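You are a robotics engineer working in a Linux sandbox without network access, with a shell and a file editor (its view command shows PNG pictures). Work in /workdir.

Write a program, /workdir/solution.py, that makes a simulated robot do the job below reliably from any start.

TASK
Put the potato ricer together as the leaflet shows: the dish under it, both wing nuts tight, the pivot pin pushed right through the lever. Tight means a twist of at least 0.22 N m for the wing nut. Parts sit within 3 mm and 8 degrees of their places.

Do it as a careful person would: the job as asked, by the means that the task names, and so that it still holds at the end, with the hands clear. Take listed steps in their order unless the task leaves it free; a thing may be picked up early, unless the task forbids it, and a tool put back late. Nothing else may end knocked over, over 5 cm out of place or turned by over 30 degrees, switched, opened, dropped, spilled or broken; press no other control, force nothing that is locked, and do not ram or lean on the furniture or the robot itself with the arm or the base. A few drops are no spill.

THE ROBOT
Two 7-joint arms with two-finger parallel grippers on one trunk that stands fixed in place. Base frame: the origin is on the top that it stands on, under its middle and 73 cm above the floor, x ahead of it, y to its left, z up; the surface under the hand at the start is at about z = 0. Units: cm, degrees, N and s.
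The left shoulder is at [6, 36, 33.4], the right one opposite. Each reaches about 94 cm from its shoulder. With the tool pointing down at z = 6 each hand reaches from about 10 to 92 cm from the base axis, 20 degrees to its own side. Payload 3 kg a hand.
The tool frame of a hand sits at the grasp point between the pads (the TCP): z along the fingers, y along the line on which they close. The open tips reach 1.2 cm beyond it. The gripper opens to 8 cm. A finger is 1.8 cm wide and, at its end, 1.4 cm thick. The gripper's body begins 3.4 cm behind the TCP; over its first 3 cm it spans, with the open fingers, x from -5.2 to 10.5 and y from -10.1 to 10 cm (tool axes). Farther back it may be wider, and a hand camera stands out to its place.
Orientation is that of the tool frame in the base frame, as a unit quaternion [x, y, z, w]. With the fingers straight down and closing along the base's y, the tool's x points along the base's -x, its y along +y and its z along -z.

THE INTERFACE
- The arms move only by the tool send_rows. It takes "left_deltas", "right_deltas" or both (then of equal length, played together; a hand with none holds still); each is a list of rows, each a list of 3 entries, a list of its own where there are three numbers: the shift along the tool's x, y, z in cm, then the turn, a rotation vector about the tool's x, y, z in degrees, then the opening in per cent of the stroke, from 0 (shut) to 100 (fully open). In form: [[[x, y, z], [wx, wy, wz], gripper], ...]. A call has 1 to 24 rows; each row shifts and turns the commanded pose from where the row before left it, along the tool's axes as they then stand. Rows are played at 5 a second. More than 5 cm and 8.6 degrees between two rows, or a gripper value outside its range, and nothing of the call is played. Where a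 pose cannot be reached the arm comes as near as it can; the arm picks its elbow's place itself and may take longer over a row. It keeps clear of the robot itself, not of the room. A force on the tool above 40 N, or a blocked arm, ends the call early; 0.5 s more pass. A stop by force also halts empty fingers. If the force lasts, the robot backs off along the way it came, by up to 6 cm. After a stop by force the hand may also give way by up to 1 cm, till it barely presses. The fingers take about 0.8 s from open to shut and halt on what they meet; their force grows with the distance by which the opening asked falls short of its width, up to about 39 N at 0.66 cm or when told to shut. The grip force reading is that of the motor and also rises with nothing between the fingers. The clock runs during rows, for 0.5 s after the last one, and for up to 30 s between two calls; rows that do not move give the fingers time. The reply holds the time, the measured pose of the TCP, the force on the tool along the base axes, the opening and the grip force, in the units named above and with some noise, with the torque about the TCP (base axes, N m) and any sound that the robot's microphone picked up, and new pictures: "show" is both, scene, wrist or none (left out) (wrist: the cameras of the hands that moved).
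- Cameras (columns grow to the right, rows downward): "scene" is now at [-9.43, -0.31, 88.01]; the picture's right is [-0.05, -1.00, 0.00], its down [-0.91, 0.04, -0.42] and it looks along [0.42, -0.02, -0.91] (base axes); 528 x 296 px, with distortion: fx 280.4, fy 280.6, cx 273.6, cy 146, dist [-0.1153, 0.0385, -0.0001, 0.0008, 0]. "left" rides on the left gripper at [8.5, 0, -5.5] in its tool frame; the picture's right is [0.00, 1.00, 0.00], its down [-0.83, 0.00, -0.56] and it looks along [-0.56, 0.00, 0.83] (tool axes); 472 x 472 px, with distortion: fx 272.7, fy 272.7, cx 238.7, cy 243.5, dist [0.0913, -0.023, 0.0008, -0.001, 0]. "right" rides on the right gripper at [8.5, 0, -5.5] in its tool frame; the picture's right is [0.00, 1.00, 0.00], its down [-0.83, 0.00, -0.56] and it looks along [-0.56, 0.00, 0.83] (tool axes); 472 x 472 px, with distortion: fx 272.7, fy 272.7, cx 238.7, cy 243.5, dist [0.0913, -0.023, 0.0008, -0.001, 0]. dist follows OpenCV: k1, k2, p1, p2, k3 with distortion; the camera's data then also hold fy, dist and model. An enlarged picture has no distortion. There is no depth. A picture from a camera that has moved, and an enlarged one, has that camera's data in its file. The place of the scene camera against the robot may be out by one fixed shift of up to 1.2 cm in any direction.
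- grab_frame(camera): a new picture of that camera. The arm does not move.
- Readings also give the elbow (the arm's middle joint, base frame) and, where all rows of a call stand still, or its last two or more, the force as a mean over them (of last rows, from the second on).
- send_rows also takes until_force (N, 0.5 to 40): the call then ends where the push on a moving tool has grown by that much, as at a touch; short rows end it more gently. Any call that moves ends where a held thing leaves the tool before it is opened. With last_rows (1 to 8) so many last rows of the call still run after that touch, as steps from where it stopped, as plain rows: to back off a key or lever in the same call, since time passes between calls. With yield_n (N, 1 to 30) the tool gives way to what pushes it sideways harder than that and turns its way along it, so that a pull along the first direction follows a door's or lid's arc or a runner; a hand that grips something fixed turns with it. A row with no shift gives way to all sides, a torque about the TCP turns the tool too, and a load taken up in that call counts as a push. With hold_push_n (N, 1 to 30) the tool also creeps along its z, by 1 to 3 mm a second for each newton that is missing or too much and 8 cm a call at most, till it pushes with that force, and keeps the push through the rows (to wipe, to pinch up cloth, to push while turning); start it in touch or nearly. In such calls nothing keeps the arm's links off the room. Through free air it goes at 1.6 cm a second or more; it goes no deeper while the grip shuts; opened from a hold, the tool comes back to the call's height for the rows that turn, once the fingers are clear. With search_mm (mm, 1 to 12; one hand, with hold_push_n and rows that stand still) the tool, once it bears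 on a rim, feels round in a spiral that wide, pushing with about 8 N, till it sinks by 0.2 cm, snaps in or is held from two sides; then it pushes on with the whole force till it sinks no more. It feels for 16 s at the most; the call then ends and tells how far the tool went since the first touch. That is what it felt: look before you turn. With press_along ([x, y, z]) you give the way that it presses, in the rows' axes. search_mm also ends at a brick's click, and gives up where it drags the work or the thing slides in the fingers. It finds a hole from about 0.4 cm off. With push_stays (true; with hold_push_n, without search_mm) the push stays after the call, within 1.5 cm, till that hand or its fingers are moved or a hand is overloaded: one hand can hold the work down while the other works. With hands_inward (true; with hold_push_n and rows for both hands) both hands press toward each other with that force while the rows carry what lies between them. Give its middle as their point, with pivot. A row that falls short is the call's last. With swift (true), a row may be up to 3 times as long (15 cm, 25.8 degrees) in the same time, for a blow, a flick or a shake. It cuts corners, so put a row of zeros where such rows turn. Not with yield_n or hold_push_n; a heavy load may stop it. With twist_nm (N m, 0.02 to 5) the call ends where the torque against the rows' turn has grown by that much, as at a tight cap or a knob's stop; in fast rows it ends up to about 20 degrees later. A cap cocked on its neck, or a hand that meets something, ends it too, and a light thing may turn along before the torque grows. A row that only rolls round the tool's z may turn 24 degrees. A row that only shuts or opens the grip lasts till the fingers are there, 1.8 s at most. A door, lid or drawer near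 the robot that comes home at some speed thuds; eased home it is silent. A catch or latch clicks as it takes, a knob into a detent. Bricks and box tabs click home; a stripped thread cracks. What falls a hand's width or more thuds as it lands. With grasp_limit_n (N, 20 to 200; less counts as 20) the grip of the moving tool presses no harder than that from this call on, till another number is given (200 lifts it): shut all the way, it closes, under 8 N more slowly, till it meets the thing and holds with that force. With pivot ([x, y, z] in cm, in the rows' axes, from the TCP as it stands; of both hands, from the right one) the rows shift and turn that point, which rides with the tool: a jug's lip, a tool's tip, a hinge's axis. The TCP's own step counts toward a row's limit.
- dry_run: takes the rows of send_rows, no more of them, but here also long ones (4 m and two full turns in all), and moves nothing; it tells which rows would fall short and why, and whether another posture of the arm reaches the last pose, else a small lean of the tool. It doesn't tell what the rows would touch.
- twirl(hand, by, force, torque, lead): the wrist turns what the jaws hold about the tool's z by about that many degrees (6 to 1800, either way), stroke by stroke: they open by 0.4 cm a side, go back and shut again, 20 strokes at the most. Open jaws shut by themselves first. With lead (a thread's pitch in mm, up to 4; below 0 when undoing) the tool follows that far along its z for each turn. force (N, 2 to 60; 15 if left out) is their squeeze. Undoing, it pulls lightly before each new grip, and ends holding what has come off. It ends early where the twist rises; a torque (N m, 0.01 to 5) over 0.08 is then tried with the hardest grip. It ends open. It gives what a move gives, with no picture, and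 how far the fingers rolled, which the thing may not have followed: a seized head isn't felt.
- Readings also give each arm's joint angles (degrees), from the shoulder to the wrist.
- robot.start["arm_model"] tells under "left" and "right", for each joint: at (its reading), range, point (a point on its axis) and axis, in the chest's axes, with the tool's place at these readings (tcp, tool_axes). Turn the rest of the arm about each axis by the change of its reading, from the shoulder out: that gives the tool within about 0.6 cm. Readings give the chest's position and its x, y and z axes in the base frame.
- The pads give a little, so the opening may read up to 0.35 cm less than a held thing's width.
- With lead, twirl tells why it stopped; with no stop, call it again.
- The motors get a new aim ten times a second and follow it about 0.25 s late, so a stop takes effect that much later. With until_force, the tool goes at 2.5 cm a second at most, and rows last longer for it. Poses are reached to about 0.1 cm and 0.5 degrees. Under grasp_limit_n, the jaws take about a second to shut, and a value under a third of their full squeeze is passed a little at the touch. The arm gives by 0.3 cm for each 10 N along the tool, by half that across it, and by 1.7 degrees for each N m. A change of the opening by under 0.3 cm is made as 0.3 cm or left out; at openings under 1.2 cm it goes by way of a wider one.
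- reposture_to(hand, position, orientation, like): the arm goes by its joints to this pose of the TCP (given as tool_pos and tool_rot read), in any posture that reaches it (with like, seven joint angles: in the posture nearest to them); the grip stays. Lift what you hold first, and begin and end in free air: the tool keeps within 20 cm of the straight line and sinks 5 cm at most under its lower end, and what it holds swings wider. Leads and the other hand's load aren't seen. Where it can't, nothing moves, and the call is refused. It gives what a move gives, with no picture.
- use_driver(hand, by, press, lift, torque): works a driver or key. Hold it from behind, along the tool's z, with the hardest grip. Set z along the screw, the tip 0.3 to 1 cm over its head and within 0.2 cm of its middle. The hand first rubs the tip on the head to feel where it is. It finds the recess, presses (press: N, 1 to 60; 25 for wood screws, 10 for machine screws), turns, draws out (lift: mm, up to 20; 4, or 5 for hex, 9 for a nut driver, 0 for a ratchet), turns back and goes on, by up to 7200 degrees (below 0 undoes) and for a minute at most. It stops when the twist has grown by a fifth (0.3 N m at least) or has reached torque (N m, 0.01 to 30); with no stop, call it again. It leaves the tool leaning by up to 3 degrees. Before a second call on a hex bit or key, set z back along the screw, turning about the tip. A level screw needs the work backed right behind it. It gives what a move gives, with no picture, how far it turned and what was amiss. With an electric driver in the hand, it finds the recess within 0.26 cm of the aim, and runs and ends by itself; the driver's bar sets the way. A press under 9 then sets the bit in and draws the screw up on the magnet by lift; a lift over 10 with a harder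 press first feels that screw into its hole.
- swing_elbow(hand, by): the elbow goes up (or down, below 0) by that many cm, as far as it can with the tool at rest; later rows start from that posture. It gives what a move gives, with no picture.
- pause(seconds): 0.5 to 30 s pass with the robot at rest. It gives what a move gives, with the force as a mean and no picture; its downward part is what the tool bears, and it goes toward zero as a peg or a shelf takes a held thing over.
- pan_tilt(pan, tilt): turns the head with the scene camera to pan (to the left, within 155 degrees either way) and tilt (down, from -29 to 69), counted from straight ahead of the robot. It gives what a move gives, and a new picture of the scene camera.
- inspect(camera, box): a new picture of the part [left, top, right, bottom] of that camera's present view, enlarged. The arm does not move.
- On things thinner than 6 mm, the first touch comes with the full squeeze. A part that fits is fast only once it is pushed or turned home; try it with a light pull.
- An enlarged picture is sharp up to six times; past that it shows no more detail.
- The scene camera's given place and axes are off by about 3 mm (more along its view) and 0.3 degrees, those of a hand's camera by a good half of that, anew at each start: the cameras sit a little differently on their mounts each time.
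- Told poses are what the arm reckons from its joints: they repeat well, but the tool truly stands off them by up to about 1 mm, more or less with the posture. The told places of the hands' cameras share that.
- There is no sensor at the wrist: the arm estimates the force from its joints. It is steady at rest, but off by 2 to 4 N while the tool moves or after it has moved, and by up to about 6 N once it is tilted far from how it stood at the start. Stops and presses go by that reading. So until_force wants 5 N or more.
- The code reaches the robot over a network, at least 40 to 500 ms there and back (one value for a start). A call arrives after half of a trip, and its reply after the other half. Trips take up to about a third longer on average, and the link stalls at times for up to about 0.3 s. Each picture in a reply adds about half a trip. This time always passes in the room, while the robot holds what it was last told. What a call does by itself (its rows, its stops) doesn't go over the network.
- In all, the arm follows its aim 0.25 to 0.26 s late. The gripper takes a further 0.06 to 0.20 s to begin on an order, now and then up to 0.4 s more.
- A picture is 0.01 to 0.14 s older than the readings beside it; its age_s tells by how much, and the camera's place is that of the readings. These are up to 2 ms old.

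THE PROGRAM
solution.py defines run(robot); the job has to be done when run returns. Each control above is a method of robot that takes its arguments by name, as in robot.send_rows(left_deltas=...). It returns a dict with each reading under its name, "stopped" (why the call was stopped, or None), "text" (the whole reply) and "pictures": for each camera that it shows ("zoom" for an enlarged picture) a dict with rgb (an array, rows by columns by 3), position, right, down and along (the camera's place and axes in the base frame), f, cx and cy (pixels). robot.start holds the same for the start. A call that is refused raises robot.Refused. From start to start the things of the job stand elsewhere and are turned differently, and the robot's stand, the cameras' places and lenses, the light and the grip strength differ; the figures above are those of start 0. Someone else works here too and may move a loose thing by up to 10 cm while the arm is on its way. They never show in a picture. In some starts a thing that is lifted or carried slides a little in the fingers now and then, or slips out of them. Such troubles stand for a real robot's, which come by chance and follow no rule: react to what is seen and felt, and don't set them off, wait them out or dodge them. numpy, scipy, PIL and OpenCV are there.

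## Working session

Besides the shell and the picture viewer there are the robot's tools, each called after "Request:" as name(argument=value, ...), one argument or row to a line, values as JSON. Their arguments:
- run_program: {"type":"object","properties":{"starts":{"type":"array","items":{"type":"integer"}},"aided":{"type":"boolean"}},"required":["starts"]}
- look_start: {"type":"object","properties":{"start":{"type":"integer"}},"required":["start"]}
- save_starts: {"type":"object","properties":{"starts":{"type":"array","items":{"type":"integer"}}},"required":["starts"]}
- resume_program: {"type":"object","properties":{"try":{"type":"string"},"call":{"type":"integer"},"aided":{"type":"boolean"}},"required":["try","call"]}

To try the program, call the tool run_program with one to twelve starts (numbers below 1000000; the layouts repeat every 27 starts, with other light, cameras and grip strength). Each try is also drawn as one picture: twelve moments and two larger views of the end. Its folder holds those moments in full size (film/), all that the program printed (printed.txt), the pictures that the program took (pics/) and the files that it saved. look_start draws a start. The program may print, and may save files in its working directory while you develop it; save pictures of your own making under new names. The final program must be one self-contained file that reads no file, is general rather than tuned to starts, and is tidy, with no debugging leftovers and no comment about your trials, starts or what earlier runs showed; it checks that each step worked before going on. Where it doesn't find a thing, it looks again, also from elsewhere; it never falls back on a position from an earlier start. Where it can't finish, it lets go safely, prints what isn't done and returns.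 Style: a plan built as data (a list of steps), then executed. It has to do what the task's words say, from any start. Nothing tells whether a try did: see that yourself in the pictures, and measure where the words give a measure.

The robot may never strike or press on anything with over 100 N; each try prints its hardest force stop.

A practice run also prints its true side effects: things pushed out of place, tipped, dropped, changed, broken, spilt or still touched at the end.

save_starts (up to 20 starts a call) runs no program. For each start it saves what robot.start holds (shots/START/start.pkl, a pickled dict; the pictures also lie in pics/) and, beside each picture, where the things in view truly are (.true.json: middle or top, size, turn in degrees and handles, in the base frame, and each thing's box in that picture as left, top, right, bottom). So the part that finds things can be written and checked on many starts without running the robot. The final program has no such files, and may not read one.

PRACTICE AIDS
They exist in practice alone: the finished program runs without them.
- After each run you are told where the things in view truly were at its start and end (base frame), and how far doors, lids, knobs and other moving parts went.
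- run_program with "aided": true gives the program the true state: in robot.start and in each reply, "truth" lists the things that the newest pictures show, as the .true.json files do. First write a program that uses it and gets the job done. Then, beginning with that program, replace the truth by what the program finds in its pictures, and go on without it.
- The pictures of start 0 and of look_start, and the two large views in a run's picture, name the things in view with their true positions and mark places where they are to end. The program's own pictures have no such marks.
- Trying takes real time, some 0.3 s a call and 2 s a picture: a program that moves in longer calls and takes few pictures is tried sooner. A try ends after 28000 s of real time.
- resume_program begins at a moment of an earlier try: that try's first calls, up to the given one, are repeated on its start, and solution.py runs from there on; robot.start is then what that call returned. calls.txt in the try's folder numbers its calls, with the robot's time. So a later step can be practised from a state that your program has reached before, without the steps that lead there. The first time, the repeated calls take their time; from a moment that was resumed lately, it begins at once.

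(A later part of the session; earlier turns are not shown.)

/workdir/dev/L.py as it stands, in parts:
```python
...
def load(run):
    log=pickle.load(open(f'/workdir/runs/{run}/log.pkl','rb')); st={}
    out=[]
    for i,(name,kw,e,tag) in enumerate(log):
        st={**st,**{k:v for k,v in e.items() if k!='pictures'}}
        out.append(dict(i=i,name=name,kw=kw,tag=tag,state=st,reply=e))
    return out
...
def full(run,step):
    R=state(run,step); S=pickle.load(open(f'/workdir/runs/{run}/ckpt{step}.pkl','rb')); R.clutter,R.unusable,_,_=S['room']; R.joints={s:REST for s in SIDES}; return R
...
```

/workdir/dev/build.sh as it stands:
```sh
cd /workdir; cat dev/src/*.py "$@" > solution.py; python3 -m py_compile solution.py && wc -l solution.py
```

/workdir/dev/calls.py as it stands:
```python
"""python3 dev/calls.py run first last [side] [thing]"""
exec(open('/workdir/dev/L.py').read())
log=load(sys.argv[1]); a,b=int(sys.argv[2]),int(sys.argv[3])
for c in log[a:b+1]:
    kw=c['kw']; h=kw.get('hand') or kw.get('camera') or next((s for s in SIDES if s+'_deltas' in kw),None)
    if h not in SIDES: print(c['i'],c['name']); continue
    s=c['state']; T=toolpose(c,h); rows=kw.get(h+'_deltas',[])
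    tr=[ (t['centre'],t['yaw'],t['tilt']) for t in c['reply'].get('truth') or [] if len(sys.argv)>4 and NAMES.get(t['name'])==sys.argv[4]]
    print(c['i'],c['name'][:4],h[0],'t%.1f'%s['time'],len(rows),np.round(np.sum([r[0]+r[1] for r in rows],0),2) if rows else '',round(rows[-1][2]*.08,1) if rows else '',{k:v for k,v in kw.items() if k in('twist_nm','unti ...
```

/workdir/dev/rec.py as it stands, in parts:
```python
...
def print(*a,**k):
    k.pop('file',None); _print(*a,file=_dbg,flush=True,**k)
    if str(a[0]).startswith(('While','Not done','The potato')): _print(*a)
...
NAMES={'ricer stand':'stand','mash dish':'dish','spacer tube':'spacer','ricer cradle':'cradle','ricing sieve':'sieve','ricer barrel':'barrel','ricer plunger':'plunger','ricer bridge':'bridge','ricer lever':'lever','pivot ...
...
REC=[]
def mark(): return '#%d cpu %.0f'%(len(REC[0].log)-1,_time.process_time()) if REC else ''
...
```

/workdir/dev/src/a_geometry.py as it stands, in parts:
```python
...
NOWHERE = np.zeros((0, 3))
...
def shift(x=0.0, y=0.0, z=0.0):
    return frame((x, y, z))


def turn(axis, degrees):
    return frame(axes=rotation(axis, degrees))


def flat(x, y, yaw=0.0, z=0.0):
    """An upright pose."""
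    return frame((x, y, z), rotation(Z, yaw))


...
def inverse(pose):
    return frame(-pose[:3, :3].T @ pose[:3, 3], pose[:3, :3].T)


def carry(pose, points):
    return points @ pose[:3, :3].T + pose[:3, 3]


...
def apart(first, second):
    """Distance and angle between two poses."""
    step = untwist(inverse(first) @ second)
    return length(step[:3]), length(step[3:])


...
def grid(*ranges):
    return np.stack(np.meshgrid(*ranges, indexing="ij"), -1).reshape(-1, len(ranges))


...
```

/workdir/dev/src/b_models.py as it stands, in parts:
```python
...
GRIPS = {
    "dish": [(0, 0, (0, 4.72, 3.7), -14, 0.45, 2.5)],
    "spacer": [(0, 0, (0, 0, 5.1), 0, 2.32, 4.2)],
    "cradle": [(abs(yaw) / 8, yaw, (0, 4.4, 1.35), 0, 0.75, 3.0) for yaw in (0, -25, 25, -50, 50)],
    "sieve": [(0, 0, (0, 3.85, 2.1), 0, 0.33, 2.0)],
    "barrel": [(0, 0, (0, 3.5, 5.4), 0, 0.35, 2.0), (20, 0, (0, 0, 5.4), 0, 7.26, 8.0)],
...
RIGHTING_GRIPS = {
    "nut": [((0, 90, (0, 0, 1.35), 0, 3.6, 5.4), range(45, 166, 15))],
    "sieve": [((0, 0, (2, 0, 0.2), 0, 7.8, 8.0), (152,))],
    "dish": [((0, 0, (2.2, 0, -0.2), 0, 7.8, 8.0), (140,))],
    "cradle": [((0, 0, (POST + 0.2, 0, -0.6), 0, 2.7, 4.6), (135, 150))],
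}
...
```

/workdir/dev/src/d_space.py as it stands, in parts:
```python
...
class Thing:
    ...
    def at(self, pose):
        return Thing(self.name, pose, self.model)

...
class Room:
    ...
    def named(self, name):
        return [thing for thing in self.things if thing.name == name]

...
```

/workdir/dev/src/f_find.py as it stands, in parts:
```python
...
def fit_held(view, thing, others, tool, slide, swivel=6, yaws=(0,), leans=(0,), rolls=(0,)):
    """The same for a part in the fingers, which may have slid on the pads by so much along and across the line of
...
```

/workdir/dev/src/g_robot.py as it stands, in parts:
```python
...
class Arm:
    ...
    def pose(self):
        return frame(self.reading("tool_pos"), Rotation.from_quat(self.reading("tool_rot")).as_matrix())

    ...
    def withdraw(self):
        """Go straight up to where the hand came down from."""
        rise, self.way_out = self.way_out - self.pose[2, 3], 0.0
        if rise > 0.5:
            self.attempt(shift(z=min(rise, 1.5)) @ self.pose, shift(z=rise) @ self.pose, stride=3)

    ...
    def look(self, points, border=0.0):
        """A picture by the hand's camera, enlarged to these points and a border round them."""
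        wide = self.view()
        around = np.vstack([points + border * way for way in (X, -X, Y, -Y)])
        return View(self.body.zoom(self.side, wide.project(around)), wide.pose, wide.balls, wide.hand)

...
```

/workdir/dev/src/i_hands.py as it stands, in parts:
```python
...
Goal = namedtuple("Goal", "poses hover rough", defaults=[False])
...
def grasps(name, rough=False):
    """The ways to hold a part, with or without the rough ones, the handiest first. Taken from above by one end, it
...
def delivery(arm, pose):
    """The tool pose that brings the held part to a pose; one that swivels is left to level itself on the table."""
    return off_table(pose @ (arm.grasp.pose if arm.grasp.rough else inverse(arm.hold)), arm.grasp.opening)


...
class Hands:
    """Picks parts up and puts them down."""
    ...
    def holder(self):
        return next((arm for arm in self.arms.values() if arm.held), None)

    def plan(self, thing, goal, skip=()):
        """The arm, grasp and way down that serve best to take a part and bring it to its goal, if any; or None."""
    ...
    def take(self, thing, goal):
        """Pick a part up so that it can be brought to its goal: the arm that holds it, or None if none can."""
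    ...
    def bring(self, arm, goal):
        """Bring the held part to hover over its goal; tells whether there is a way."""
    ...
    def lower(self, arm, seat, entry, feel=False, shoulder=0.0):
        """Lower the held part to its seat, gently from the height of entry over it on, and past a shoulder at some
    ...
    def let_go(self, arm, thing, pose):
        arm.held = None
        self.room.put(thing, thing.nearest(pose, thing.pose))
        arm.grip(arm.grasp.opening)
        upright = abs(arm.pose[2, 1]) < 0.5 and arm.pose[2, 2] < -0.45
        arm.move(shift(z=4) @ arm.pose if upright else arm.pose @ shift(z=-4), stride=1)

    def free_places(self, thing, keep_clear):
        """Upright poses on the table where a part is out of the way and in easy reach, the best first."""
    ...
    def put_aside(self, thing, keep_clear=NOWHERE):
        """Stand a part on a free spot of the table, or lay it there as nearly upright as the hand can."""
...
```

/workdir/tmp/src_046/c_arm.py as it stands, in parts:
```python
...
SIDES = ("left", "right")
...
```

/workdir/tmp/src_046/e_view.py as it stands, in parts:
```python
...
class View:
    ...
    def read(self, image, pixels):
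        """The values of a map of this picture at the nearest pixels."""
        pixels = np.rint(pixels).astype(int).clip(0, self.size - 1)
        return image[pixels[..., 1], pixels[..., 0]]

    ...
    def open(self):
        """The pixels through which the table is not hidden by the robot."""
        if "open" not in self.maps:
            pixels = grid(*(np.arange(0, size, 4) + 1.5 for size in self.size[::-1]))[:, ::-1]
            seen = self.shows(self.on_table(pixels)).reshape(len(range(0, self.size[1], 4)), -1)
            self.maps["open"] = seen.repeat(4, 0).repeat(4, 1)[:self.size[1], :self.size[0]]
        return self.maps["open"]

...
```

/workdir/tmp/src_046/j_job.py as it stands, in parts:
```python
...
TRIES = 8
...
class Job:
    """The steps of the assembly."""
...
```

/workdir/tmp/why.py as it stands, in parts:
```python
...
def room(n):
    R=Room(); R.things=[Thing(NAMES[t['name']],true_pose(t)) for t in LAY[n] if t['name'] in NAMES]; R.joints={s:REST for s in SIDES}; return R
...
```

```bash
cd /workdir; cut -c1-150 runs/050_start109/dbg.txt | head -20; python3 dev/calls.py 050_start109 9 22 bridge 2>&1 | cut -c1-260
```

```text
== 10 put the bridge on the posts 440.5 #0 cpu 0
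plan bridge None inf None
plan bridge right 52.8 25.0
plan bridge None inf None
plan bridge None inf None
plan bridge None inf None
plan bridge None inf None
plan bridge right 78.3 28.0
   located bridge 0.77 err [ 0.04 -0.01  0.  ] yaw -0.0 tilt 0.0/0 #5 cpu 5
there bridge [ 0.06  0.02  0.01  0.65  0.34 -0.11] 0.8 #8 cpu 5
grip bridge 2.58 29.1
hold bridge [ -0.05  -0.01   0.21   0.25 -17.89  -0.34] 0.65
   held bridge 0.65 err [ 0.03 -0.84  2.93] yaw 0.3 tilt 18.0/20 #11 cpu 7
lower bridge 0.06 [0.05 0.04 0.06] [-0.7, -2.3, 4.8] #18 cpu 7
aside bridge [40. 22.] 0 #20 cpu 7
plan bridge right 11.8 2.0
   located bridge 0.79 err [0.07 0.02 0.  ] yaw -0.5 tilt 0.0/0 #24 cpu 8
there bridge [-0.01 -0.03  0.13  1.21  0.09  0.08] 0.75 #27 cpu 9
grip bridge 2.37 29.2
hold bridge [-0.01 -0.02 -0.27 -0.04 -2.6  -0.27] 0.76
9 send r t461.8 1 [0. 0. 0. 0. 0. 0.] 0.0  -> [ 20.48 -51.57   1.66] yaw 88 tilt 30.3 w 2.58 29.1 F [-3.2, -0.5, -0.4] M [0.17, -0.3, -0.06]  [([21.0, -44.4, 2.4], -92.0, 0)]
10 send r t464.2 9 [ 11.76  -0.07 -20.16   0.     0.     0.  ] 0.0  -> [ 20.42 -51.49  25.07] yaw 88 tilt 29.9 w 2.52 29.4 F [-1.1, -1.2, -3.4] M [-0.04, -0.07, -0.11]  [([20.9, -44.2, 23.2], -92.0, 20)]
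11 insp r t464.2 0    -> [ 20.42 -51.49  25.07] yaw 88 tilt 29.9 w 2.52 29.4 F [-1.1, -1.2, -3.4] M [-0.04, -0.07, -0.11]  [([20.9, -44.2, 23.2], -92.0, 20)]
12 repo r t469.7 0    -> [ 46.13 -12.56  45.09] yaw 146 tilt 11.6 w 2.58 29.1 F [-1.4, -1.1, -2.4] M [0.03, -0.22, 0.05]  [([44.3, -11.1, 37.2], -31.0, 80)]
13 repo r t471.6 0    -> [44.95 16.64 25.04] yaw 133 tilt 30.0 w 2.58 29.3 F [0.3, -0.5, -2.9] M [-0.01, -0.06, 0.0]  [([42.0, 20.2, 18.3], -47.0, 61)]
14 send r t472.8 3 [-2.21 -0.02  3.81 -0.2   0.03  0.28] 0.0  -> [44.93 16.62 20.59] yaw 132 tilt 29.8 w 2.58 28.7 F [-1.0, -1.4, -3.1] M [0.05, -0.12, -0.07]  [([42.0, 20.2, 13.8], -48.0, 61)]
15 send r t482.8 24 [ 5.45 -0.03  8.02  0.14  0.22 -0.22] 0.0 {'until_force': 14.0} -> [38.98 23.09 16.46] yaw 132 tilt 30.3 w 2.58 28.1 F [0.8, 1.1, -4.2] M [-0.22, 0.01, 0.03]  [([36.0, 26.7, 9.7], -47.0, 61)]
16 send r t489.2 16 [-13.02   0.     5.56   0.     0.     0.  ] 0.0 {'until_force': 14.0} -> [44.72 16.94  5.01] yaw 132 tilt 30.0 w 2.58 29.1 F [-1.4, -0.9, -0.9] M [-0.01, -0.08, 0.02]  [([40.0, 22.5, 4.1], -48.0, 12)]
17 send r t490.2 2 [-0.95 -0.05  0.89  0.02  0.01 -0.15] 0.0  -> [44.89 16.55  3.76] yaw 132 tilt 29.8 w 2.58 28.6 F [0.2, 1.6, -0.9] M [-0.29, -0.08, 0.02]  [([40.2, 22.1, 3.4], -48.0, 7)]
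18 send r t492.6 9 [-1.1   0.08  1.96 -0.04  0.15 -0.16] 0.0 {'until_force': 7.0} -> [44.99 16.66  1.82] yaw 133 tilt 30.4 w 2.58 28.7 F [-0.7, -2.3, 4.8] M [-0.09, 0.17, 0.04]  [([40.3, 22.1, 2.4], -47.0, 0)]
19 send r t494.0 1 [0. 0. 0. 0. 0. 0.] 4.4  -> [44.99 16.66  1.82] yaw 133 tilt 30.2 w 4.38 0.1 F [0.2, -0.6, 0.5] M [-0.08, -0.02, 0.03]  [([40.3, 22.1, 2.4], -47.0, 0)]
20 send r t495.4 4 [ 2.01  0.02 -3.46  0.    0.    0.  ] 4.4  -> [45.02 16.63  5.57] yaw 133 tilt 30.2 w 4.38 0.0 F [0.6, 0.0, -0.6] M [-0.1, 0.09, 0.03]  [([40.3, 22.1, 2.4], -47.0, 0)]
21 send r t497.9 7 [  9.78   0.08 -16.79   0.     0.     0.  ] 4.4  -> [45.04 16.53 24.96] yaw 133 tilt 30.2 w 4.38 0.1 F [-0.4, -2.4, -0.9] M [0.1, -0.07, -0.14]  [([40.3, 22.1, 2.4], -47.0, 0)]
22 repo r t500.2 0    -> [41.99 23.81 24.99] yaw -137 tilt 0.1 w 4.38 0.0 F [-0.4, -0.8, 0.3] M [-0.03, -0.05, 0.05]  [([40.3, 22.1, 2.4], -47.0, 0)]
```

```bash
cd /workdir; sed -n 204,212p runs/041_start79/calls.txt; cat > tmp/res.py <<'E'
RESUME=('041_start79',7); STOP_AT=8
_fit=Job.perform
def _p(self,step):
    t=self.room.named('sieve')[0]; t.lost=True; t.pose=flat(33,36)
    for a in self.arms.values(): a.way_out=0
    _fit(self,step)
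Job.perform=_p
E
bash dev/build.sh dev/rec.py tmp/res.py
```

```text
204 381.9 s inspect
205 383.6 s send_rows
206 386.5 s send_rows
207 390.0 s reposture_to
208 392.4 s reposture_to
209 394.5 s reposture_to
210 394.8 s inspect
211 395.2 s inspect
212 395.6 s inspect
2433 solution.py
```

Request:
resume_program(
  try="041_start79",
  call=209,
  aided=true,
)

```text
start 79: the program ran to its end; ended at 991 s after 539 calls; force stops 0; side effects: crate post tipped; picture: runs/051_start79/film.png
truly, at the start (base frame, cm): ricer stand middle [24.7, 33.2, 9.2], turned -64.0 degrees; spacer tube middle [32.4, 56.1, 2.8], turned -75.0 degrees; ricer cradle middle [41.1, 60.3, 0.5], turned -87.0 degrees; ricing sieve middle [41.6, 39.2, 1.0], turned -82.0 degrees; ricer barrel middle [40.8, 26.7, 3.0], turned -87.0 degrees; ricer plunger middle [36.2, 14.8, 5.5], turned -103.0 degrees; ricer bridge middle [19.2, 10.8, 2.4], turned -84.0 degrees; ricer lever middle [35.2, -6.5, 0.9], turned -88.0 degrees; pivot pin middle [46.1, 16.0, 1.0], turned -72.0 degrees; wing nut middle [32.3, 66.1, 1.0], turned -113.0 degrees; wing nut middle [49.1, 5.6, 1.0], turned -92.0 degrees; ricer leaflet middle [58.5, 42.0, 13.3], turned -88.0 degrees
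truly, at the end (base frame, cm): ricer stand middle [36.5, 8.0, 9.2], turned -64.0 degrees; mash dish middle [36.4, 8.0, 3.7], turned -146.0 degrees; spacer tube middle [39.6, 1.7, 4.3], turned 174.0 degrees; spacer tube middle [33.4, 14.3, 4.3], turned -138.0 degrees; ricer cradle middle [36.4, 8.0, 7.5], turned 116.0 degrees; ricing sieve middle [30.9, -38.7, 4.0], turned -122.0 degrees; ricer barrel middle [40.8, 26.7, 3.0], turned -87.0 degrees; ricer plunger middle [58.0, -2.1, 5.5], turned -143.0 degrees; ricer bridge middle [19.2, 10.8, 2.4], turned -84.0 degrees; ricer lever middle [35.2, -6.5, 0.9], turned -88.0 degrees; pivot pin middle [46.1, 16.0, 1.0], turned -72.0 degrees; wing nut middle [32.3, 66.1, 1.0], turned -113.0 degrees; wing nut middle [49.1, 5.6, 1.0], turned -92.0 degrees
While trying to put the sieve in the cradle: the sieve was not found.
While trying to put the sieve in the cradle: the sieve was not found.
While trying to put the sieve in the cradle: the sieve was not found.
While trying to put the sieve in the cradle: the sieve was not found.
While trying to put the sieve in the cradle: the sieve was not found.
While trying to put the sieve in the cradle: the sieve was not found.
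While trying to put the sieve in the cradle: the sieve was not found.
While trying to put the sieve in the cradle: the sieve was not found.
Not done: put the sieve in the cradle; put the barrel in the sieve; put the plunger in the barrel; put the bridge on the posts; put on the first wing nut; tighten the first wing nut; put on the second wing nut; tighten the second wing nut; lay the lever in the bridge; line up the eye of the lever; put the pivot pin in; press the pivot pin home; take the hands away.
```

```bash
cd /workdir; cut -c1-150 runs/051_start79/dbg.txt | head -70
```

```text
== 7 put the sieve in the cradle 394.4 #0 cpu 0
identify sieve 0.11@9,13/180 0.02@9,13/0
identify sieve 0.16@43,21/180 0.11@9,13/180 0.05@16,20/180
identify sieve 0.15@44,20/180 0.11@9,13/180 0.05@16,20/180
   #48 send_rows  heard: thud
identify sieve 0.15@19,16/180 0.15@44,20/180 0.13@22,6/180
not located sieve 0.18
not located sieve 0.16
not located sieve 0.16
While trying to put the sieve in the cradle: the sieve was not found.
identify sieve 0.07@22,12/180 0.06@8,12/180 0.02@10,13/0
identify sieve 0.10@44,21/180 0.07@22,12/180 0.06@8,12/180
identify sieve 0.09@44,20/180 0.07@19,16/180 0.06@20,32/180
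identify sieve 0.09@44,20/180 0.09@19,16/180 0.06@16,20/180
not located sieve 0.16
not located sieve 0.18
While trying to put the sieve in the cradle: the sieve was not found.
identify sieve 0.05@9,13/180 0.02@9,13/0
identify sieve 0.06@16,20/180 0.05@9,13/180 0.05@43,21/180
identify sieve 0.06@20,32/180 0.05@16,20/180 0.05@44,20/180
identify sieve 0.07@15,22/180 0.06@20,32/180 0.05@8,14/180
While trying to put the sieve in the cradle: the sieve was not found.
identify sieve 0.10@9,12/180 0.06@44,22/180 0.02@9,12/0
identify sieve 0.10@9,12/180 0.07@44,22/180 0.05@16,20/180
identify sieve 0.10@9,12/180 0.05@44,20/180 0.05@19,33/180
identify sieve 0.06@15,22/180 0.05@44,20/180 0.05@19,33/180
While trying to put the sieve in the cradle: the sieve was not found.
identify sieve 0.11@9,12/180 0.06@44,21/180 0.02@9,12/0
identify sieve 0.11@9,12/180 0.07@44,21/180 0.05@16,20/180
identify sieve 0.11@9,12/180 0.06@44,20/180 0.05@16,20/180
identify sieve 0.08@22,6/180 0.06@16,20/180 0.06@9,13/180
not located sieve 0.14
While trying to put the sieve in the cradle: the sieve was not found.
identify sieve 0.10@9,13/180 0.06@44,22/180 0.02@9,13/0
identify sieve 0.10@9,13/180 0.07@44,22/180 0.06@17,20/180
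identify sieve 0.10@9,13/180 0.06@17,20/180 0.05@19,33/180
identify sieve 0.06@8,14/180 0.06@17,20/180 0.05@19,33/180
While trying to put the sieve in the cradle: the sieve was not found.
identify sieve 0.10@9,13/180 0.06@44,22/180 0.02@9,12/0
identify sieve 0.10@9,13/180 0.07@44,22/180 0.04@16,19/180
identify sieve 0.10@9,13/180 0.05@44,20/180 0.04@42,-29/180
identify sieve 0.06@8,14/180 0.05@16,19/180 0.05@44,20/180
While trying to put the sieve in the cradle: the sieve was not found.
identify sieve 0.10@43,23/180 0.10@9,12/180 0.02@9,12/0
identify sieve 0.10@9,12/180 0.07@44,22/180 0.04@16,19/180
identify sieve 0.10@9,12/180 0.05@19,33/180 0.05@44,20/180
identify sieve 0.05@16,19/180 0.05@19,33/180 0.05@8,12/180
While trying to put the sieve in the cradle: the sieve was not found.
Not done: put the sieve in the cradle; put the barrel in the sieve; put the plunger in the barrel; put the bridge on the posts; put on the first wing 
```

```bash
cd /workdir; cat > tmp/t22.py <<'E'
exec(open('/workdir/dev/L.py').read())
log=load('051_start79'); last={}
for c in log[:130]:
    for t in c['reply'].get('truth') or []:
        if t['name'] not in NAMES or t['name']=='ricing sieve':
            k=(t['name'],tuple(np.round(t['centre'],0)),t['tilt'])
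            if k not in last: last[k]=1; print(c['i'],c['name'],t['name'],t['centre'],t['tilt'],t.get('size'))
    if c['name']!='inspect' and c['i']<62:
        h=c['kw'].get('hand') or next((s for s in SIDES if s+'_deltas' in c['kw']),'left')
        print('   #',c['i'],c['name'],h,c['state']['time'],c['state'][h+'_tool_pos'],c['state'][h+'_elbow'],'thud' in c['reply'].get('text',''))
E
python3 tmp/t22.py | cut -c1-160
```

```text
0 start ricing sieve [9.6, -46.4, 52.3] 16 [8.0, 8.0, 2.0]
   # 0 start left 394.4 [33.02, 44.91, 34.03] [-4.39, 36.88, 64.41] False
   # 1 reposture_to left 397.3 [39.97, 36.1, 32.31] [8.98, 36.09, 65.9] False
   # 2 send_rows left 399.1 [40.06, 35.98, 32.28] [9.09, 36.11, 65.92] False
   # 9 reposture_to left 404.6 [41.94, 40.01, 33.45] [5.99, 35.99, 66.08] False
   # 19 reposture_to left 412.5 [28.5, 50.31, 32.26] [2.41, 36.61, 65.89] False
29 reposture_to green lid knob [23.5, -17.5, 1.7] 0 [3.4, 3.4, 3.3]
   # 29 reposture_to left 419.9 [40.05, 4.64, 34.01] [10.22, 31.0, 65.39] False
   # 39 reposture_to left 432.4 [32.84, 4.57, 33.71] [14.51, 29.2, 64.2] False
   # 46 reposture_to left 438.7 [11.54, 43.28, 53.81] [-21.5, 38.01, 50.9] False
47 reposture_to ricing sieve [39.1, -45.1, 33.0] 23 [8.0, 8.0, 2.0]
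47 reposture_to grooved corner post [42.5, -46.7, 7.1] 0 [2.6, 2.6, 13.4]
47 reposture_to grooved corner post [42.5, -52.9, 7.1] 0 [2.6, 2.6, 13.4]
47 reposture_to short vented board [37.5, -30.5, 3.2] 0 [11.5, 0.8, 5.4]
47 reposture_to potato crate leaflet [60.8, -56.0, 13.3] 0 [42.0, 19.3, 26.5]
47 reposture_to long vented board [25.5, -30.5, 3.2] 0 [17.5, 0.8, 5.4]
   # 47 reposture_to right 441.2 [41.5, -41.93, 33.85] [3.81, -37.12, 65.99] False
48 send_rows ricing sieve [30.8, -38.2, 4.2] 72 [8.0, 8.0, 2.0]
48 send_rows grooved corner post [44.6, -46.8, 2.9] 90 [2.6, 2.6, 13.4]
   # 48 send_rows right 442.8 [41.49, -41.96, 33.82] [3.91, -37.1, 66.01] True
49 inspect ricing sieve [30.9, -38.4, 4.1] 73 [8.0, 8.0, 2.0]
49 inspect grey board holder [31.5, -30.5, 0.9] 0 [10.0, 31.6, 1.8]
50 inspect ricing sieve [30.9, -38.7, 4.0] 73 [8.0, 8.0, 2.0]
52 inspect short vented board [41.5, -30.5, 3.2] 0 [11.5, 0.8, 5.4]
52 inspect short vented board [33.4, -30.5, 3.2] 0 [11.5, 0.8, 5.4]
53 inspect short vented board [45.5, -30.5, 3.2] 0 [11.5, 0.8, 5.4]
   # 58 reposture_to right 449.1 [34.8, -53.41, 33.72] [9.4, -39.19, 65.71] False
59 inspect long vented board [21.5, -30.5, 3.2] 0 [17.5, 0.8, 5.4]
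62 inspect long vented board [29.2, -30.5, 3.2] 8 [17.5, 0.8, 5.4]
```

View /workdir/runs/051_start79/film.png

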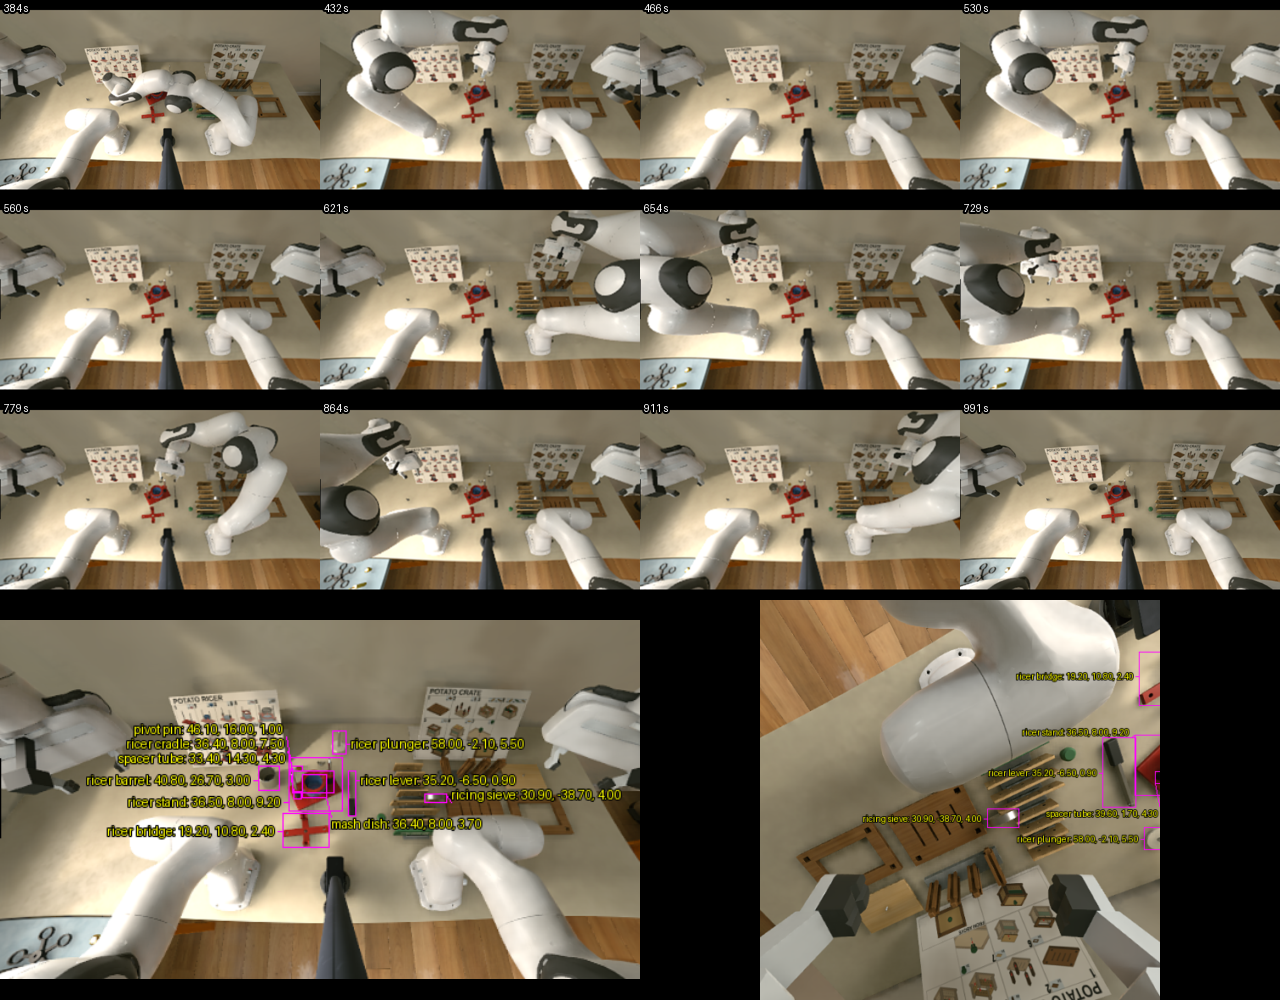

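```bash
cd /workdir; for r in 043_start1 043_start3 044_start79; do echo "## $r"; grep -n "^==\|located sieve\|located dish\|aside\|While\|held sieve\|held dish\|grip sieve\|grip dish" runs/$r/dbg.txt | cut -c1-130 | head -24; done; ls -t tmp/*.py | head -20; grep -l "leaning\|Job.perform" tmp/*.py
```

```text
## 043_start1
1:== 0 get ready 0.0 #0 cpu 0
4:== 1 find the parts 14.8 #9 cpu 1
19:== 2 flip sieve 44.6 #60 cpu 38
21:   located sieve 0.75 err [ 0.09 -0.01  0.  ]  tilt 0.0/0 #65 cpu 44
23:grip sieve 0.36 19.9
25:   held sieve 0.85 err [0.05 0.01 0.1 ]  tilt 0.5/0 #71 cpu 45
27:   held sieve 0.90 err [0.43 0.73 5.97]  tilt 118.7/118 #75 cpu 46
30:== 3 fetch sieve 115.3 #80 cpu 46
33:not located sieve 0.17
35:not located sieve 0.27
37:not located sieve 0.22
39:   located sieve 0.78 err [ 0.05 -0.03  0.  ]  tilt 0.0/0 #159 cpu 206
41:   located sieve 0.67 err [-0.01 -0.04  0.  ]  tilt 0.0/0 #162 cpu 208
43:grip sieve 0.44 20.3
45:   held sieve 0.79 err [ 0.01 -0.11  0.12]  tilt 1.7/1 #168 cpu 209
47:   held sieve 0.77 err [-0.   -0.    0.11]  tilt 0.6/1 #171 cpu 210
51:== 4 flip dish 296.8 #175 cpu 210
53:   located dish 0.68 err [0.   0.03 0.  ]  tilt 0.0/0 #179 cpu 216
55:grip dish 0.55 20.1
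57:   held dish 0.87 err [-0.13 -0.01  0.21]  tilt 1.4/2 #185 cpu 218
59:   held dish 0.90 err [-1.38 -0.9   8.29]  tilt 122.8/123 #189 cpu 220
62:== 5 fetch dish 338.8 #194 cpu 220
64:   located dish 0.75 err [0.14 0.04 0.  ]  tilt 0.0/0 #207 cpu 223
66:   located dish 0.66 err [-0.01 -0.08  0.  ]  tilt 0.0/0 #212 cpu 229
## 043_start3
1:== 0 get ready 0.0 #0 cpu 0
4:== 1 find the parts 13.4 #9 cpu 1
19:== 2 flip sieve 47.6 #62 cpu 38
21:   located sieve 0.80 err [-0.19 -0.05  0.  ]  tilt 0.0/0 #67 cpu 42
23:grip sieve 0.35 43.0
25:   held sieve 0.75 err [-0.31 -0.12 -0.07]  tilt 4.3/1 #73 cpu 44
27:   held sieve 0.85 err [ 0.12 -1.06  5.49]  tilt 117.9/114 #77 cpu 45
30:== 3 fetch sieve 118.0 #82 cpu 45
34:   located sieve 0.78 err [-0.07 -0.07  0.  ]  tilt 0.0/0 #107 cpu 79
36:   located sieve 0.70 err [-0.06  0.01  0.  ]  tilt 0.0/0 #112 cpu 83
38:grip sieve 0.32 42.6
40:   held sieve 0.77 err [-0.14  0.03  0.06]  tilt 0.5/0 #118 cpu 84
42:   held sieve 0.77 err [-0.05  0.08  0.1 ]  tilt 0.2/1 #121 cpu 86
46:== 4 flip dish 206.4 #125 cpu 86
48:   located dish 0.68 err [0.09 0.05 0.  ]  tilt 0.0/0 #132 cpu 93
50:grip dish 0.52 43.1
52:   held dish 0.88 err [-0.09  0.02  0.18]  tilt 0.8/1 #138 cpu 95
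54:   held dish 0.85 err [1.51 1.01 7.46]  tilt 122.6/123 #143 cpu 97
57:== 5 fetch dish 255.4 #148 cpu 97
59:   located dish 0.64 err [-0.12  0.06  0.  ]  tilt 0.0/0 #163 cpu 101
61:   located dish 0.62 err [-0.08  0.06  0.  ]  tilt 0.0/0 #166 cpu 104
63:grip dish 0.52 42.7
65:   held dish 0.65 err [-0.06 -0.03  0.33]  tilt 1.3/2 #172 cpu 106
67:   held dish 0.62 err [-0.03  0.03  0.21]  tilt 0.4/1 #175 cpu 107
## 044_start79
1:== 7 put the sieve in the cradle 386.5 #0 cpu 1
3:   located sieve 0.79 err [-0.04 -0.09  1.97]  tilt 180.0/180 #15 cpu 11
18:   located sieve 0.72 err [-0.06  0.14  1.97]  tilt 180.0/180 #19 cpu 31
20:grip sieve 0.0 31.2
21:While trying to put the sieve in the cradle: the fingers did not close properly on the sieve.
23:not located sieve 0.22
24:   located sieve 0.68 err [-0.03  0.02  1.97]  tilt 180.0/180 #40 cpu 42
39:   located sieve 0.74 err [-0.19 -0.08  1.97]  tilt 180.0/180 #44 cpu 60
41:grip sieve 0.0 30.6
42:While trying to put the sieve in the cradle: the fingers did not close properly on the sieve.
44:   located sieve 0.77 err [-0.07 -0.11  0.  ]  tilt 0.0/180 #61 cpu 70
46:   located sieve 0.68 err [-0.15 -0.12  1.97]  tilt 180.0/180 #64 cpu 72
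61:   located sieve 0.80 err [-0.13  0.05  1.97]  tilt 180.0/180 #68 cpu 86
63:grip sieve 0.0 30.0
64:While trying to put the sieve in the cradle: the fingers did not close properly on the sieve.
66:   located sieve 0.50 err [ 8.25 15.65  3.99]  tilt 90.0/180 #87 cpu 97
79:While trying to put the sieve in the cradle: no hand can get at the sieve.
92:   located sieve 0.51 err [ 7.42 15.68  3.99]  tilt 90.0/180 #89 cpu 106
93:While trying to put the sieve in the cradle: no hand can get at the sieve.
106:   located sieve 0.51 err [ 7.71 15.65  3.99]  tilt 90.0/180 #91 cpu 112
107:While trying to put the sieve in the cradle: no hand can get at the sieve.
120:   located sieve 0.52 err [ 7.49 15.67  3.99]  tilt 90.0/180 #92 cpu 118
121:While trying to put the sieve in the cradle: no hand can get at the sieve.
134:   located sieve 0.52 err [ 7.64 15.66  3.99]  tilt 90.0/180 #93 cpu 124
tmp/t22.py
tmp/res.py
tmp/t21.py
tmp/t20.py
tmp/t17.py
tmp/t12.py
tmp/t15.py
tmp/flip.py
tmp/e4.py
tmp/t16.py
tmp/e3.py
tmp/t14.py
tmp/t13.py
tmp/e2.py
tmp/t11.py
tmp/e1.py
tmp/t10.py
tmp/t9.py
tmp/t8.py
tmp/t7.py
tmp/e2.py
tmp/flip.py
tmp/res.py
tmp/t12.py
tmp/t13.py
```

```bash
cd /workdir; sed -n 205,224p runs/044_start79/calls.txt | tr '\n' ';'; cat tmp/flip.py; cat > tmp/res.py <<'E'
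RESUME=('041_start79',7); STOP_AT=8; TRIES=4
_fit=Job.perform
def _p(self,step):
    print('widths',[a.width for a in self.arms.values()],[(t['name'],t['centre'],t['tilt']) for t in REC[0].start.get('truth') if 'sieve' in t['name']])
    if 0.15<self.arms['right'].width<0.6: return
    t=self.room.named('sieve')[0]; t.lost=True; t.pose=flat(38,44)
    for a in self.arms.values(): a.way_out=0; a.opening=a.width
    _fit(self,step)
Job.perform=_p
E
bash dev/build.sh dev/rec.py tmp/res.py
```

```text
205 383.6 s send_rows;206 386.5 s send_rows;207 389.9 s reposture_to;208 392.3 s reposture_to;209 394.5 s reposture_to;210 395.4 s send_rows;211 395.7 s inspect;212 396.1 s inspect;213 396.6 s inspect;214 397.0 s inspect;215 397.4 s inspect;216 397.9 s inspect;217 398.3 s inspect;218 398.8 s inspect;219 399.2 s inspect;220 410.8 s reposture_to;221 411.0 s inspect;222 432.5 s reposture_to;223 435.6 s reposture_to;224 437.5 s send_rows;
def t_poses(name,t,place):
    tilt,up,spins={'sieve':(110,0,(0,)),'dish':(138,3,(0,180,20,160,-20,200))}[name]
    leant=shift(z=up-carry(turn(Y,-tilt),t.model.cloud)[:,2].min())@turn(Y,-tilt)
    return [place@turn(Z,y)@leant@turn(Z,s) for y in range(0,360,30) for s in spins]
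def t_flip(job,name):
    H=job.hands; t=job.room.named(name)[0]; keep=dict(RIGHTING_GRIPS)
    RIGHTING_GRIPS['sieve']=[((0,0,(3.0,0,1.77),0,7.2,8.0),(28,91))]; grasps.cache_clear()
    try:
      for place in H.free_places(t,NOWHERE):
        poses=t_poses(name,t,place)
        goal=Goal(poses,6.,name=='sieve'); arm=H.holder() or H.take(t,goal)
        if arm and H.bring(arm,goal):
            place=min(poses,key=lambda pose: apart(delivery(arm,pose),arm.pose)[1])
            H.lower(arm,place,1.5); arm.grasp=arm.grasp._replace(opening=max(6,arm.grasp.opening)); H.let_go(arm,t,place); arm.withdraw(); t.lost=True; print('flipped',name,place[:2,3],mark()); return
      print('no flip',name)
    finally: RIGHTING_GRIPS.update(keep); grasps.cache_clear()
def t_fetch(job,name):
    H=job.hands; t=job.room.named(name)[0]
    place=H.free_places(t,NOWHERE)[0]
    arm=H.fetch(t,Goal(t.alike(place),6.)); H.lower(arm,place,1.5); H.let_go(arm,t,place); print('fetched',name,mark())
PLAN[2:]=[s for n in ('sieve','dish') for s in (Step('flip '+n,t_flip,dict(name=n)),Step('fetch '+n,t_fetch,dict(name=n)))]
_perform=Job.perform
def _p(self,step):
    try: _perform(self,step)
    except Trouble: self.give_up()
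Job.perform=_p
2435 solution.py
```

Request:
resume_program(
  try="044_start79",
  call=221,
  aided=true,
)

```text
start 79: the program ran to its end; ended at 411 s after 0 calls; force stops 0; side effects: ricer sieve is still touched; picture: runs/052_start79/film.png
truly, at the start (base frame, cm): ricer stand middle [24.7, 33.2, 9.2], turned -64.0 degrees; spacer tube middle [32.4, 56.1, 2.8], turned -75.0 degrees; ricer cradle middle [41.1, 60.3, 0.5], turned -87.0 degrees; ricing sieve middle [41.6, 39.2, 1.0], turned -82.0 degrees; ricer barrel middle [40.8, 26.7, 3.0], turned -87.0 degrees; ricer plunger middle [36.2, 14.8, 5.5], turned -103.0 degrees; ricer bridge middle [19.2, 10.8, 2.4], turned -84.0 degrees; ricer lever middle [35.2, -6.5, 0.9], turned -88.0 degrees; pivot pin middle [46.1, 16.0, 1.0], turned -72.0 degrees; wing nut middle [32.3, 66.1, 1.0], turned -113.0 degrees; wing nut middle [49.1, 5.6, 1.0], turned -92.0 degrees; ricer leaflet middle [58.5, 42.0, 13.3], turned -88.0 degrees
truly, at the end (base frame, cm): ricer stand middle [36.5, 8.0, 9.2], turned -64.0 degrees; mash dish middle [36.4, 8.0, 3.7], turned -146.0 degrees; spacer tube middle [39.6, 1.7, 4.3], turned 174.0 degrees; spacer tube middle [33.4, 14.3, 4.3], turned -138.0 degrees; ricer cradle middle [36.4, 8.0, 7.5], turned 116.0 degrees; ricing sieve middle [9.7, -46.4, 52.7], turned 152.0 degrees; ricer barrel middle [40.8, 26.7, 3.0], turned -87.0 degrees; ricer plunger middle [58.0, -2.1, 5.5], turned -143.0 degrees; ricer bridge middle [19.2, 10.8, 2.4], turned -84.0 degrees; ricer lever middle [35.2, -6.5, 0.9], turned -88.0 degrees; pivot pin middle [46.1, 16.0, 1.0], turned -72.0 degrees; wing nut middle [32.3, 66.1, 1.0], turned -113.0 degrees; wing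 nut middle [49.1, 5.6, 1.0], turned -92.0 degrees; ricer leaflet middle [58.5, 42.0, 13.3], turned -88.0 degrees
The potato ricer is put together.
```

```bash
cd /workdir; cut -c1-150 runs/052_start79/dbg.txt | grep -v "None inf" | head -70
```

```text
== 7 put the sieve in the cradle 411.0 #0 cpu 1
widths [7.96, 0.31] [('ricing sieve', [9.7, -46.4, 52.7], 16)]
The potato ricer is put together.
```

```bash
cd /workdir; cat > tmp/res.py <<'E'
RESUME=('041_start79',7); STOP_AT=8; TRIES=4
_fit=Job.perform
def _p(self,step):
    H=self.hands; t=self.room.named('sieve')[0]; arm=self.arms['right']
    for a in self.arms.values(): a.way_out=0; a.opening=a.width
    arm.opening=0; arm.grasp=grasps('sieve')[0]; arm.held=t
    v=arm.look(carry(arm.pose,grid((-5,5),(-8,8),(0,))),1)
    ms=[(fit_held(v,t.at(arm.pose@inverse(g.pose)),[],arm.pose,(.5,.5)),g) for g in grasps('sieve')]
    m,arm.grasp=max(ms,key=lambda x:x[0].score); t.pose=m.pose; arm.hold=inverse(arm.pose)@m.pose; print('hold found',m.score)
    H.put_aside(t)
    keep=dict(RIGHTING_GRIPS),dict(GRIPS)
    RIGHTING_GRIPS['sieve']=[((0,0,(2.0,0,1.77),0,7.8,8.0),(45,91))]; GRIPS['sieve']=[]; grasps.cache_clear()
    for place in H.free_places(t,NOWHERE):
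        leant=shift(z=-carry(turn(Y,-127),t.model.cloud)[:,2].min())@turn(Y,-127)
        poses=[place@turn(Z,y)@leant for y in range(0,360,30)]
        goal=Goal(poses,6.,True); arm=H.holder() or H.take(t,goal)
        if arm and H.bring(arm,goal):
            place=min(poses,key=lambda pose: apart(delivery(arm,pose),arm.pose)[1])
            H.lower(arm,place,1.5); H.let_go(arm,t,place); arm.withdraw(); t.lost=True; print('flipped',place[:2,3],mark()); break
    RIGHTING_GRIPS.update(keep[0]); GRIPS.update(keep[1]); grasps.cache_clear()
    _fit(self,step)
Job.perform=_p
E
bash dev/build.sh dev/rec.py tmp/res.py
```

```text
2448 solution.py
```

Request:
resume_program(
  try="044_start79",
  call=221,
  aided=true,
)

```text
start 79: the program ran to its end; ended at 473 s after 29 calls; force stops 0; side effects: none; picture: runs/053_start79/film.png
truly, at the start (base frame, cm): ricer stand middle [24.7, 33.2, 9.2], turned -64.0 degrees; spacer tube middle [32.4, 56.1, 2.8], turned -75.0 degrees; ricer cradle middle [41.1, 60.3, 0.5], turned -87.0 degrees; ricing sieve middle [41.6, 39.2, 1.0], turned -82.0 degrees; ricer barrel middle [40.8, 26.7, 3.0], turned -87.0 degrees; ricer plunger middle [36.2, 14.8, 5.5], turned -103.0 degrees; ricer bridge middle [19.2, 10.8, 2.4], turned -84.0 degrees; ricer lever middle [35.2, -6.5, 0.9], turned -88.0 degrees; pivot pin middle [46.1, 16.0, 1.0], turned -72.0 degrees; wing nut middle [32.3, 66.1, 1.0], turned -113.0 degrees; wing nut middle [49.1, 5.6, 1.0], turned -92.0 degrees; ricer leaflet middle [58.5, 42.0, 13.3], turned -88.0 degrees
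truly, at the end (base frame, cm): ricer stand middle [36.5, 8.0, 9.2], turned -64.0 degrees; mash dish middle [36.4, 8.0, 3.7], turned -146.0 degrees; spacer tube middle [39.6, 1.7, 4.3], turned 174.0 degrees; spacer tube middle [33.4, 14.3, 4.3], turned -138.0 degrees; ricer cradle middle [36.5, 8.0, 7.5], turned 116.0 degrees; ricing sieve middle [36.6, 7.9, 8.4], turned -87.0 degrees; ricer barrel middle [40.8, 26.7, 3.0], turned -87.0 degrees; ricer bridge middle [19.2, 10.8, 2.4], turned -84.0 degrees; ricer lever middle [35.2, -6.5, 0.9], turned -88.0 degrees; pivot pin middle [46.1, 16.0, 1.0], turned -72.0 degrees; wing nut middle [32.3, 66.1, 1.0], turned -113.0 degrees; wing nut middle [49.1, 5.6, 1.0], turned -92.0 degrees; green lid knob middle [23.5, -17.5, 1.7], turned 180.0 degrees; ricer leaflet middle [58.5, 42.0, 13.3], turned -88.0 degrees; short vented board middle [41.5, -30.5, 3.2], turned -90.0 degrees; short vented board middle [37.5, -30.5, 3.2], turned -90.0 degrees
The potato ricer is put together.
```

```bash
cd /workdir; cut -c1-150 runs/053_start79/dbg.txt | uniq | head -70
```

```text
== 7 put the sieve in the cradle 411.0 #0 cpu 0
hold found 0.7824042866484332
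hold sieve [ 0.13 -0.01  0.42 -0.51 -0.03 -2.51] 0.81
   held sieve 0.81 err [ 0.04 -0.02  0.  ]  tilt 0.1/0 #5 cpu 7
   #7 send_rows stopped in row 9 (right hand): the force on the tool changed by as much as was asked; the  
lower sieve 0.02 [ 0.02 -0.07  0.02] [-1.0, -0.9, 0.0] #7 cpu 7
aside sieve [ 52. -14.] 0 #9 cpu 7
plan sieve None inf None
plan sieve right 9.3 0.0
   located sieve 0.78 err [0.01 0.   0.  ]  tilt 0.0/0 #13 cpu 14
there sieve [-0.   -0.01  0.05 -0.49 -0.17  0.03] 0.7 #16 cpu 14
grip sieve 0.31 39.9
hold sieve [-0.06  0.   -0.09  0.28 -0.01 -0.47] 0.76
   held sieve 0.76 err [-0.12  0.04  0.01]  tilt 0.4/0 #19 cpu 16
hold sieve [ 0.01 -0.    0.01  0.12 -0.08  0.08] 0.73
   held sieve 0.73 err [-0.04  0.06  0.03]  tilt 0.4/0 #22 cpu 17
guide cradle [ 0.12 -0.01  0.03 -0.    0.01 -0.15] 0.56
   stand stand 0.56 err [-0.04 -0.06  0.  ] yaw 0.0 tilt 0.0/0 #23 cpu 18
lower sieve -0.04 [ 0.09  0.   -0.04] [-3.2, -2.3, 4.9] #25 cpu 18
hold sieve [-0.01 -0.03 -0.03 -0.56  0.1  -0.92] 0.72
   held sieve 0.72 err [-0.01 -0.09  0.13]  tilt 0.6/1 #26 cpu 19
seat sieve [ 0.04  0.07  0.07 -0.37  0.69  0.01] 0.81
   seated sieve 0.81 err [-0.14  0.04  0.  ]  tilt 0.0/0 #29 cpu 19
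The potato ricer is put together.
```

```bash
cd /workdir; cat > tmp/t23.py <<'E'
exec(open('/workdir/dev/L.py').read())
R=full('041_start79',7); t=R.named('sieve')[0]; t.pose=flat(52,-14); H=Hands(R,{},None)
GRIPS['sieve']=[]
places=H.free_places(t,NOWHERE)
for pitch,tilt,up in ((45,127,1),(45,120,0),(55,125,0),(60,128,0),(55,130,1),(50,125,1)):
    RIGHTING_GRIPS['sieve']=[((0,0,(2.0,0,1.77),0,7.8,8.0),(pitch,91))]; grasps.cache_clear()
    print(pitch,tilt,up,len(grasps('sieve',True)),H.plan(t,None))
    for place in places[:3]:
        leant=shift(z=up-carry(turn(Y,-tilt),t.model.cloud)[:,2].min())@turn(Y,-tilt)
        H.plan(t,Goal([place@turn(Z,y)@leant for y in range(0,360,30)],6.,True))
E
python3 tmp/t23.py | cut -c1-60 | grep "^plan\|^[0-9]"
```

```text
plan sieve right 27.4 18.0
45 127 1 5 Carry(cost=np.float64(27.370862214362738), grasp=
plan sieve None inf None
plan sieve None inf None
plan sieve None inf None
plan sieve right 27.4 18.0
45 120 0 5 Carry(cost=np.float64(27.370862214362738), grasp=
plan sieve None inf None
plan sieve None inf None
plan sieve None inf None
plan sieve None inf None
55 125 0 4 None
plan sieve None inf None
plan sieve None inf None
plan sieve None inf None
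plan sieve None inf None
60 128 0 4 None
plan sieve None inf None
plan sieve None inf None
plan sieve None inf None
plan sieve None inf None
55 130 1 4 None
plan sieve None inf None
plan sieve None inf None
plan sieve None inf None
plan sieve right 36.5 22.222222222222225
50 125 1 5 Carry(cost=np.float64(36.53802128010103), grasp=G
plan sieve None inf None
plan sieve None inf None
plan sieve None inf None
```

```bash
cd /workdir; python3 - <<'E'
s=open('/workdir/tmp/t23.py').read()
s=s.replace("((45,127,1),(45,120,0),(55,125,0),(60,128,0),(55,130,1),(50,125,1))","((50,128,2),(50,132,3.5),(50,140,5),(50,124,1))").replace("places[:3]","places").replace("H=Hands","R.caution=.5; H=Hands")
open('/workdir/tmp/t23.py','w').write(s)
E
python3 tmp/t23.py | cut -c1-40 | grep "^plan\|^[0-9]" | uniq -c
```

```text
      1 plan sieve right 36.5 22.222222222222225
      1 50 128 2 5 Carry(cost=np.float64(36.5380
      8 plan sieve None inf None
      1 plan sieve right 36.5 22.222222222222225
      1 50 132 3.5 5 Carry(cost=np.float64(36.53
      8 plan sieve None inf None
      1 plan sieve right 36.5 22.222222222222225
      1 50 140 5 5 Carry(cost=np.float64(36.5380
      8 plan sieve None inf None
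      1 plan sieve right 36.5 22.222222222222225
      1 50 124 1 5 Carry(cost=np.float64(36.5380
      8 plan sieve None inf None
```

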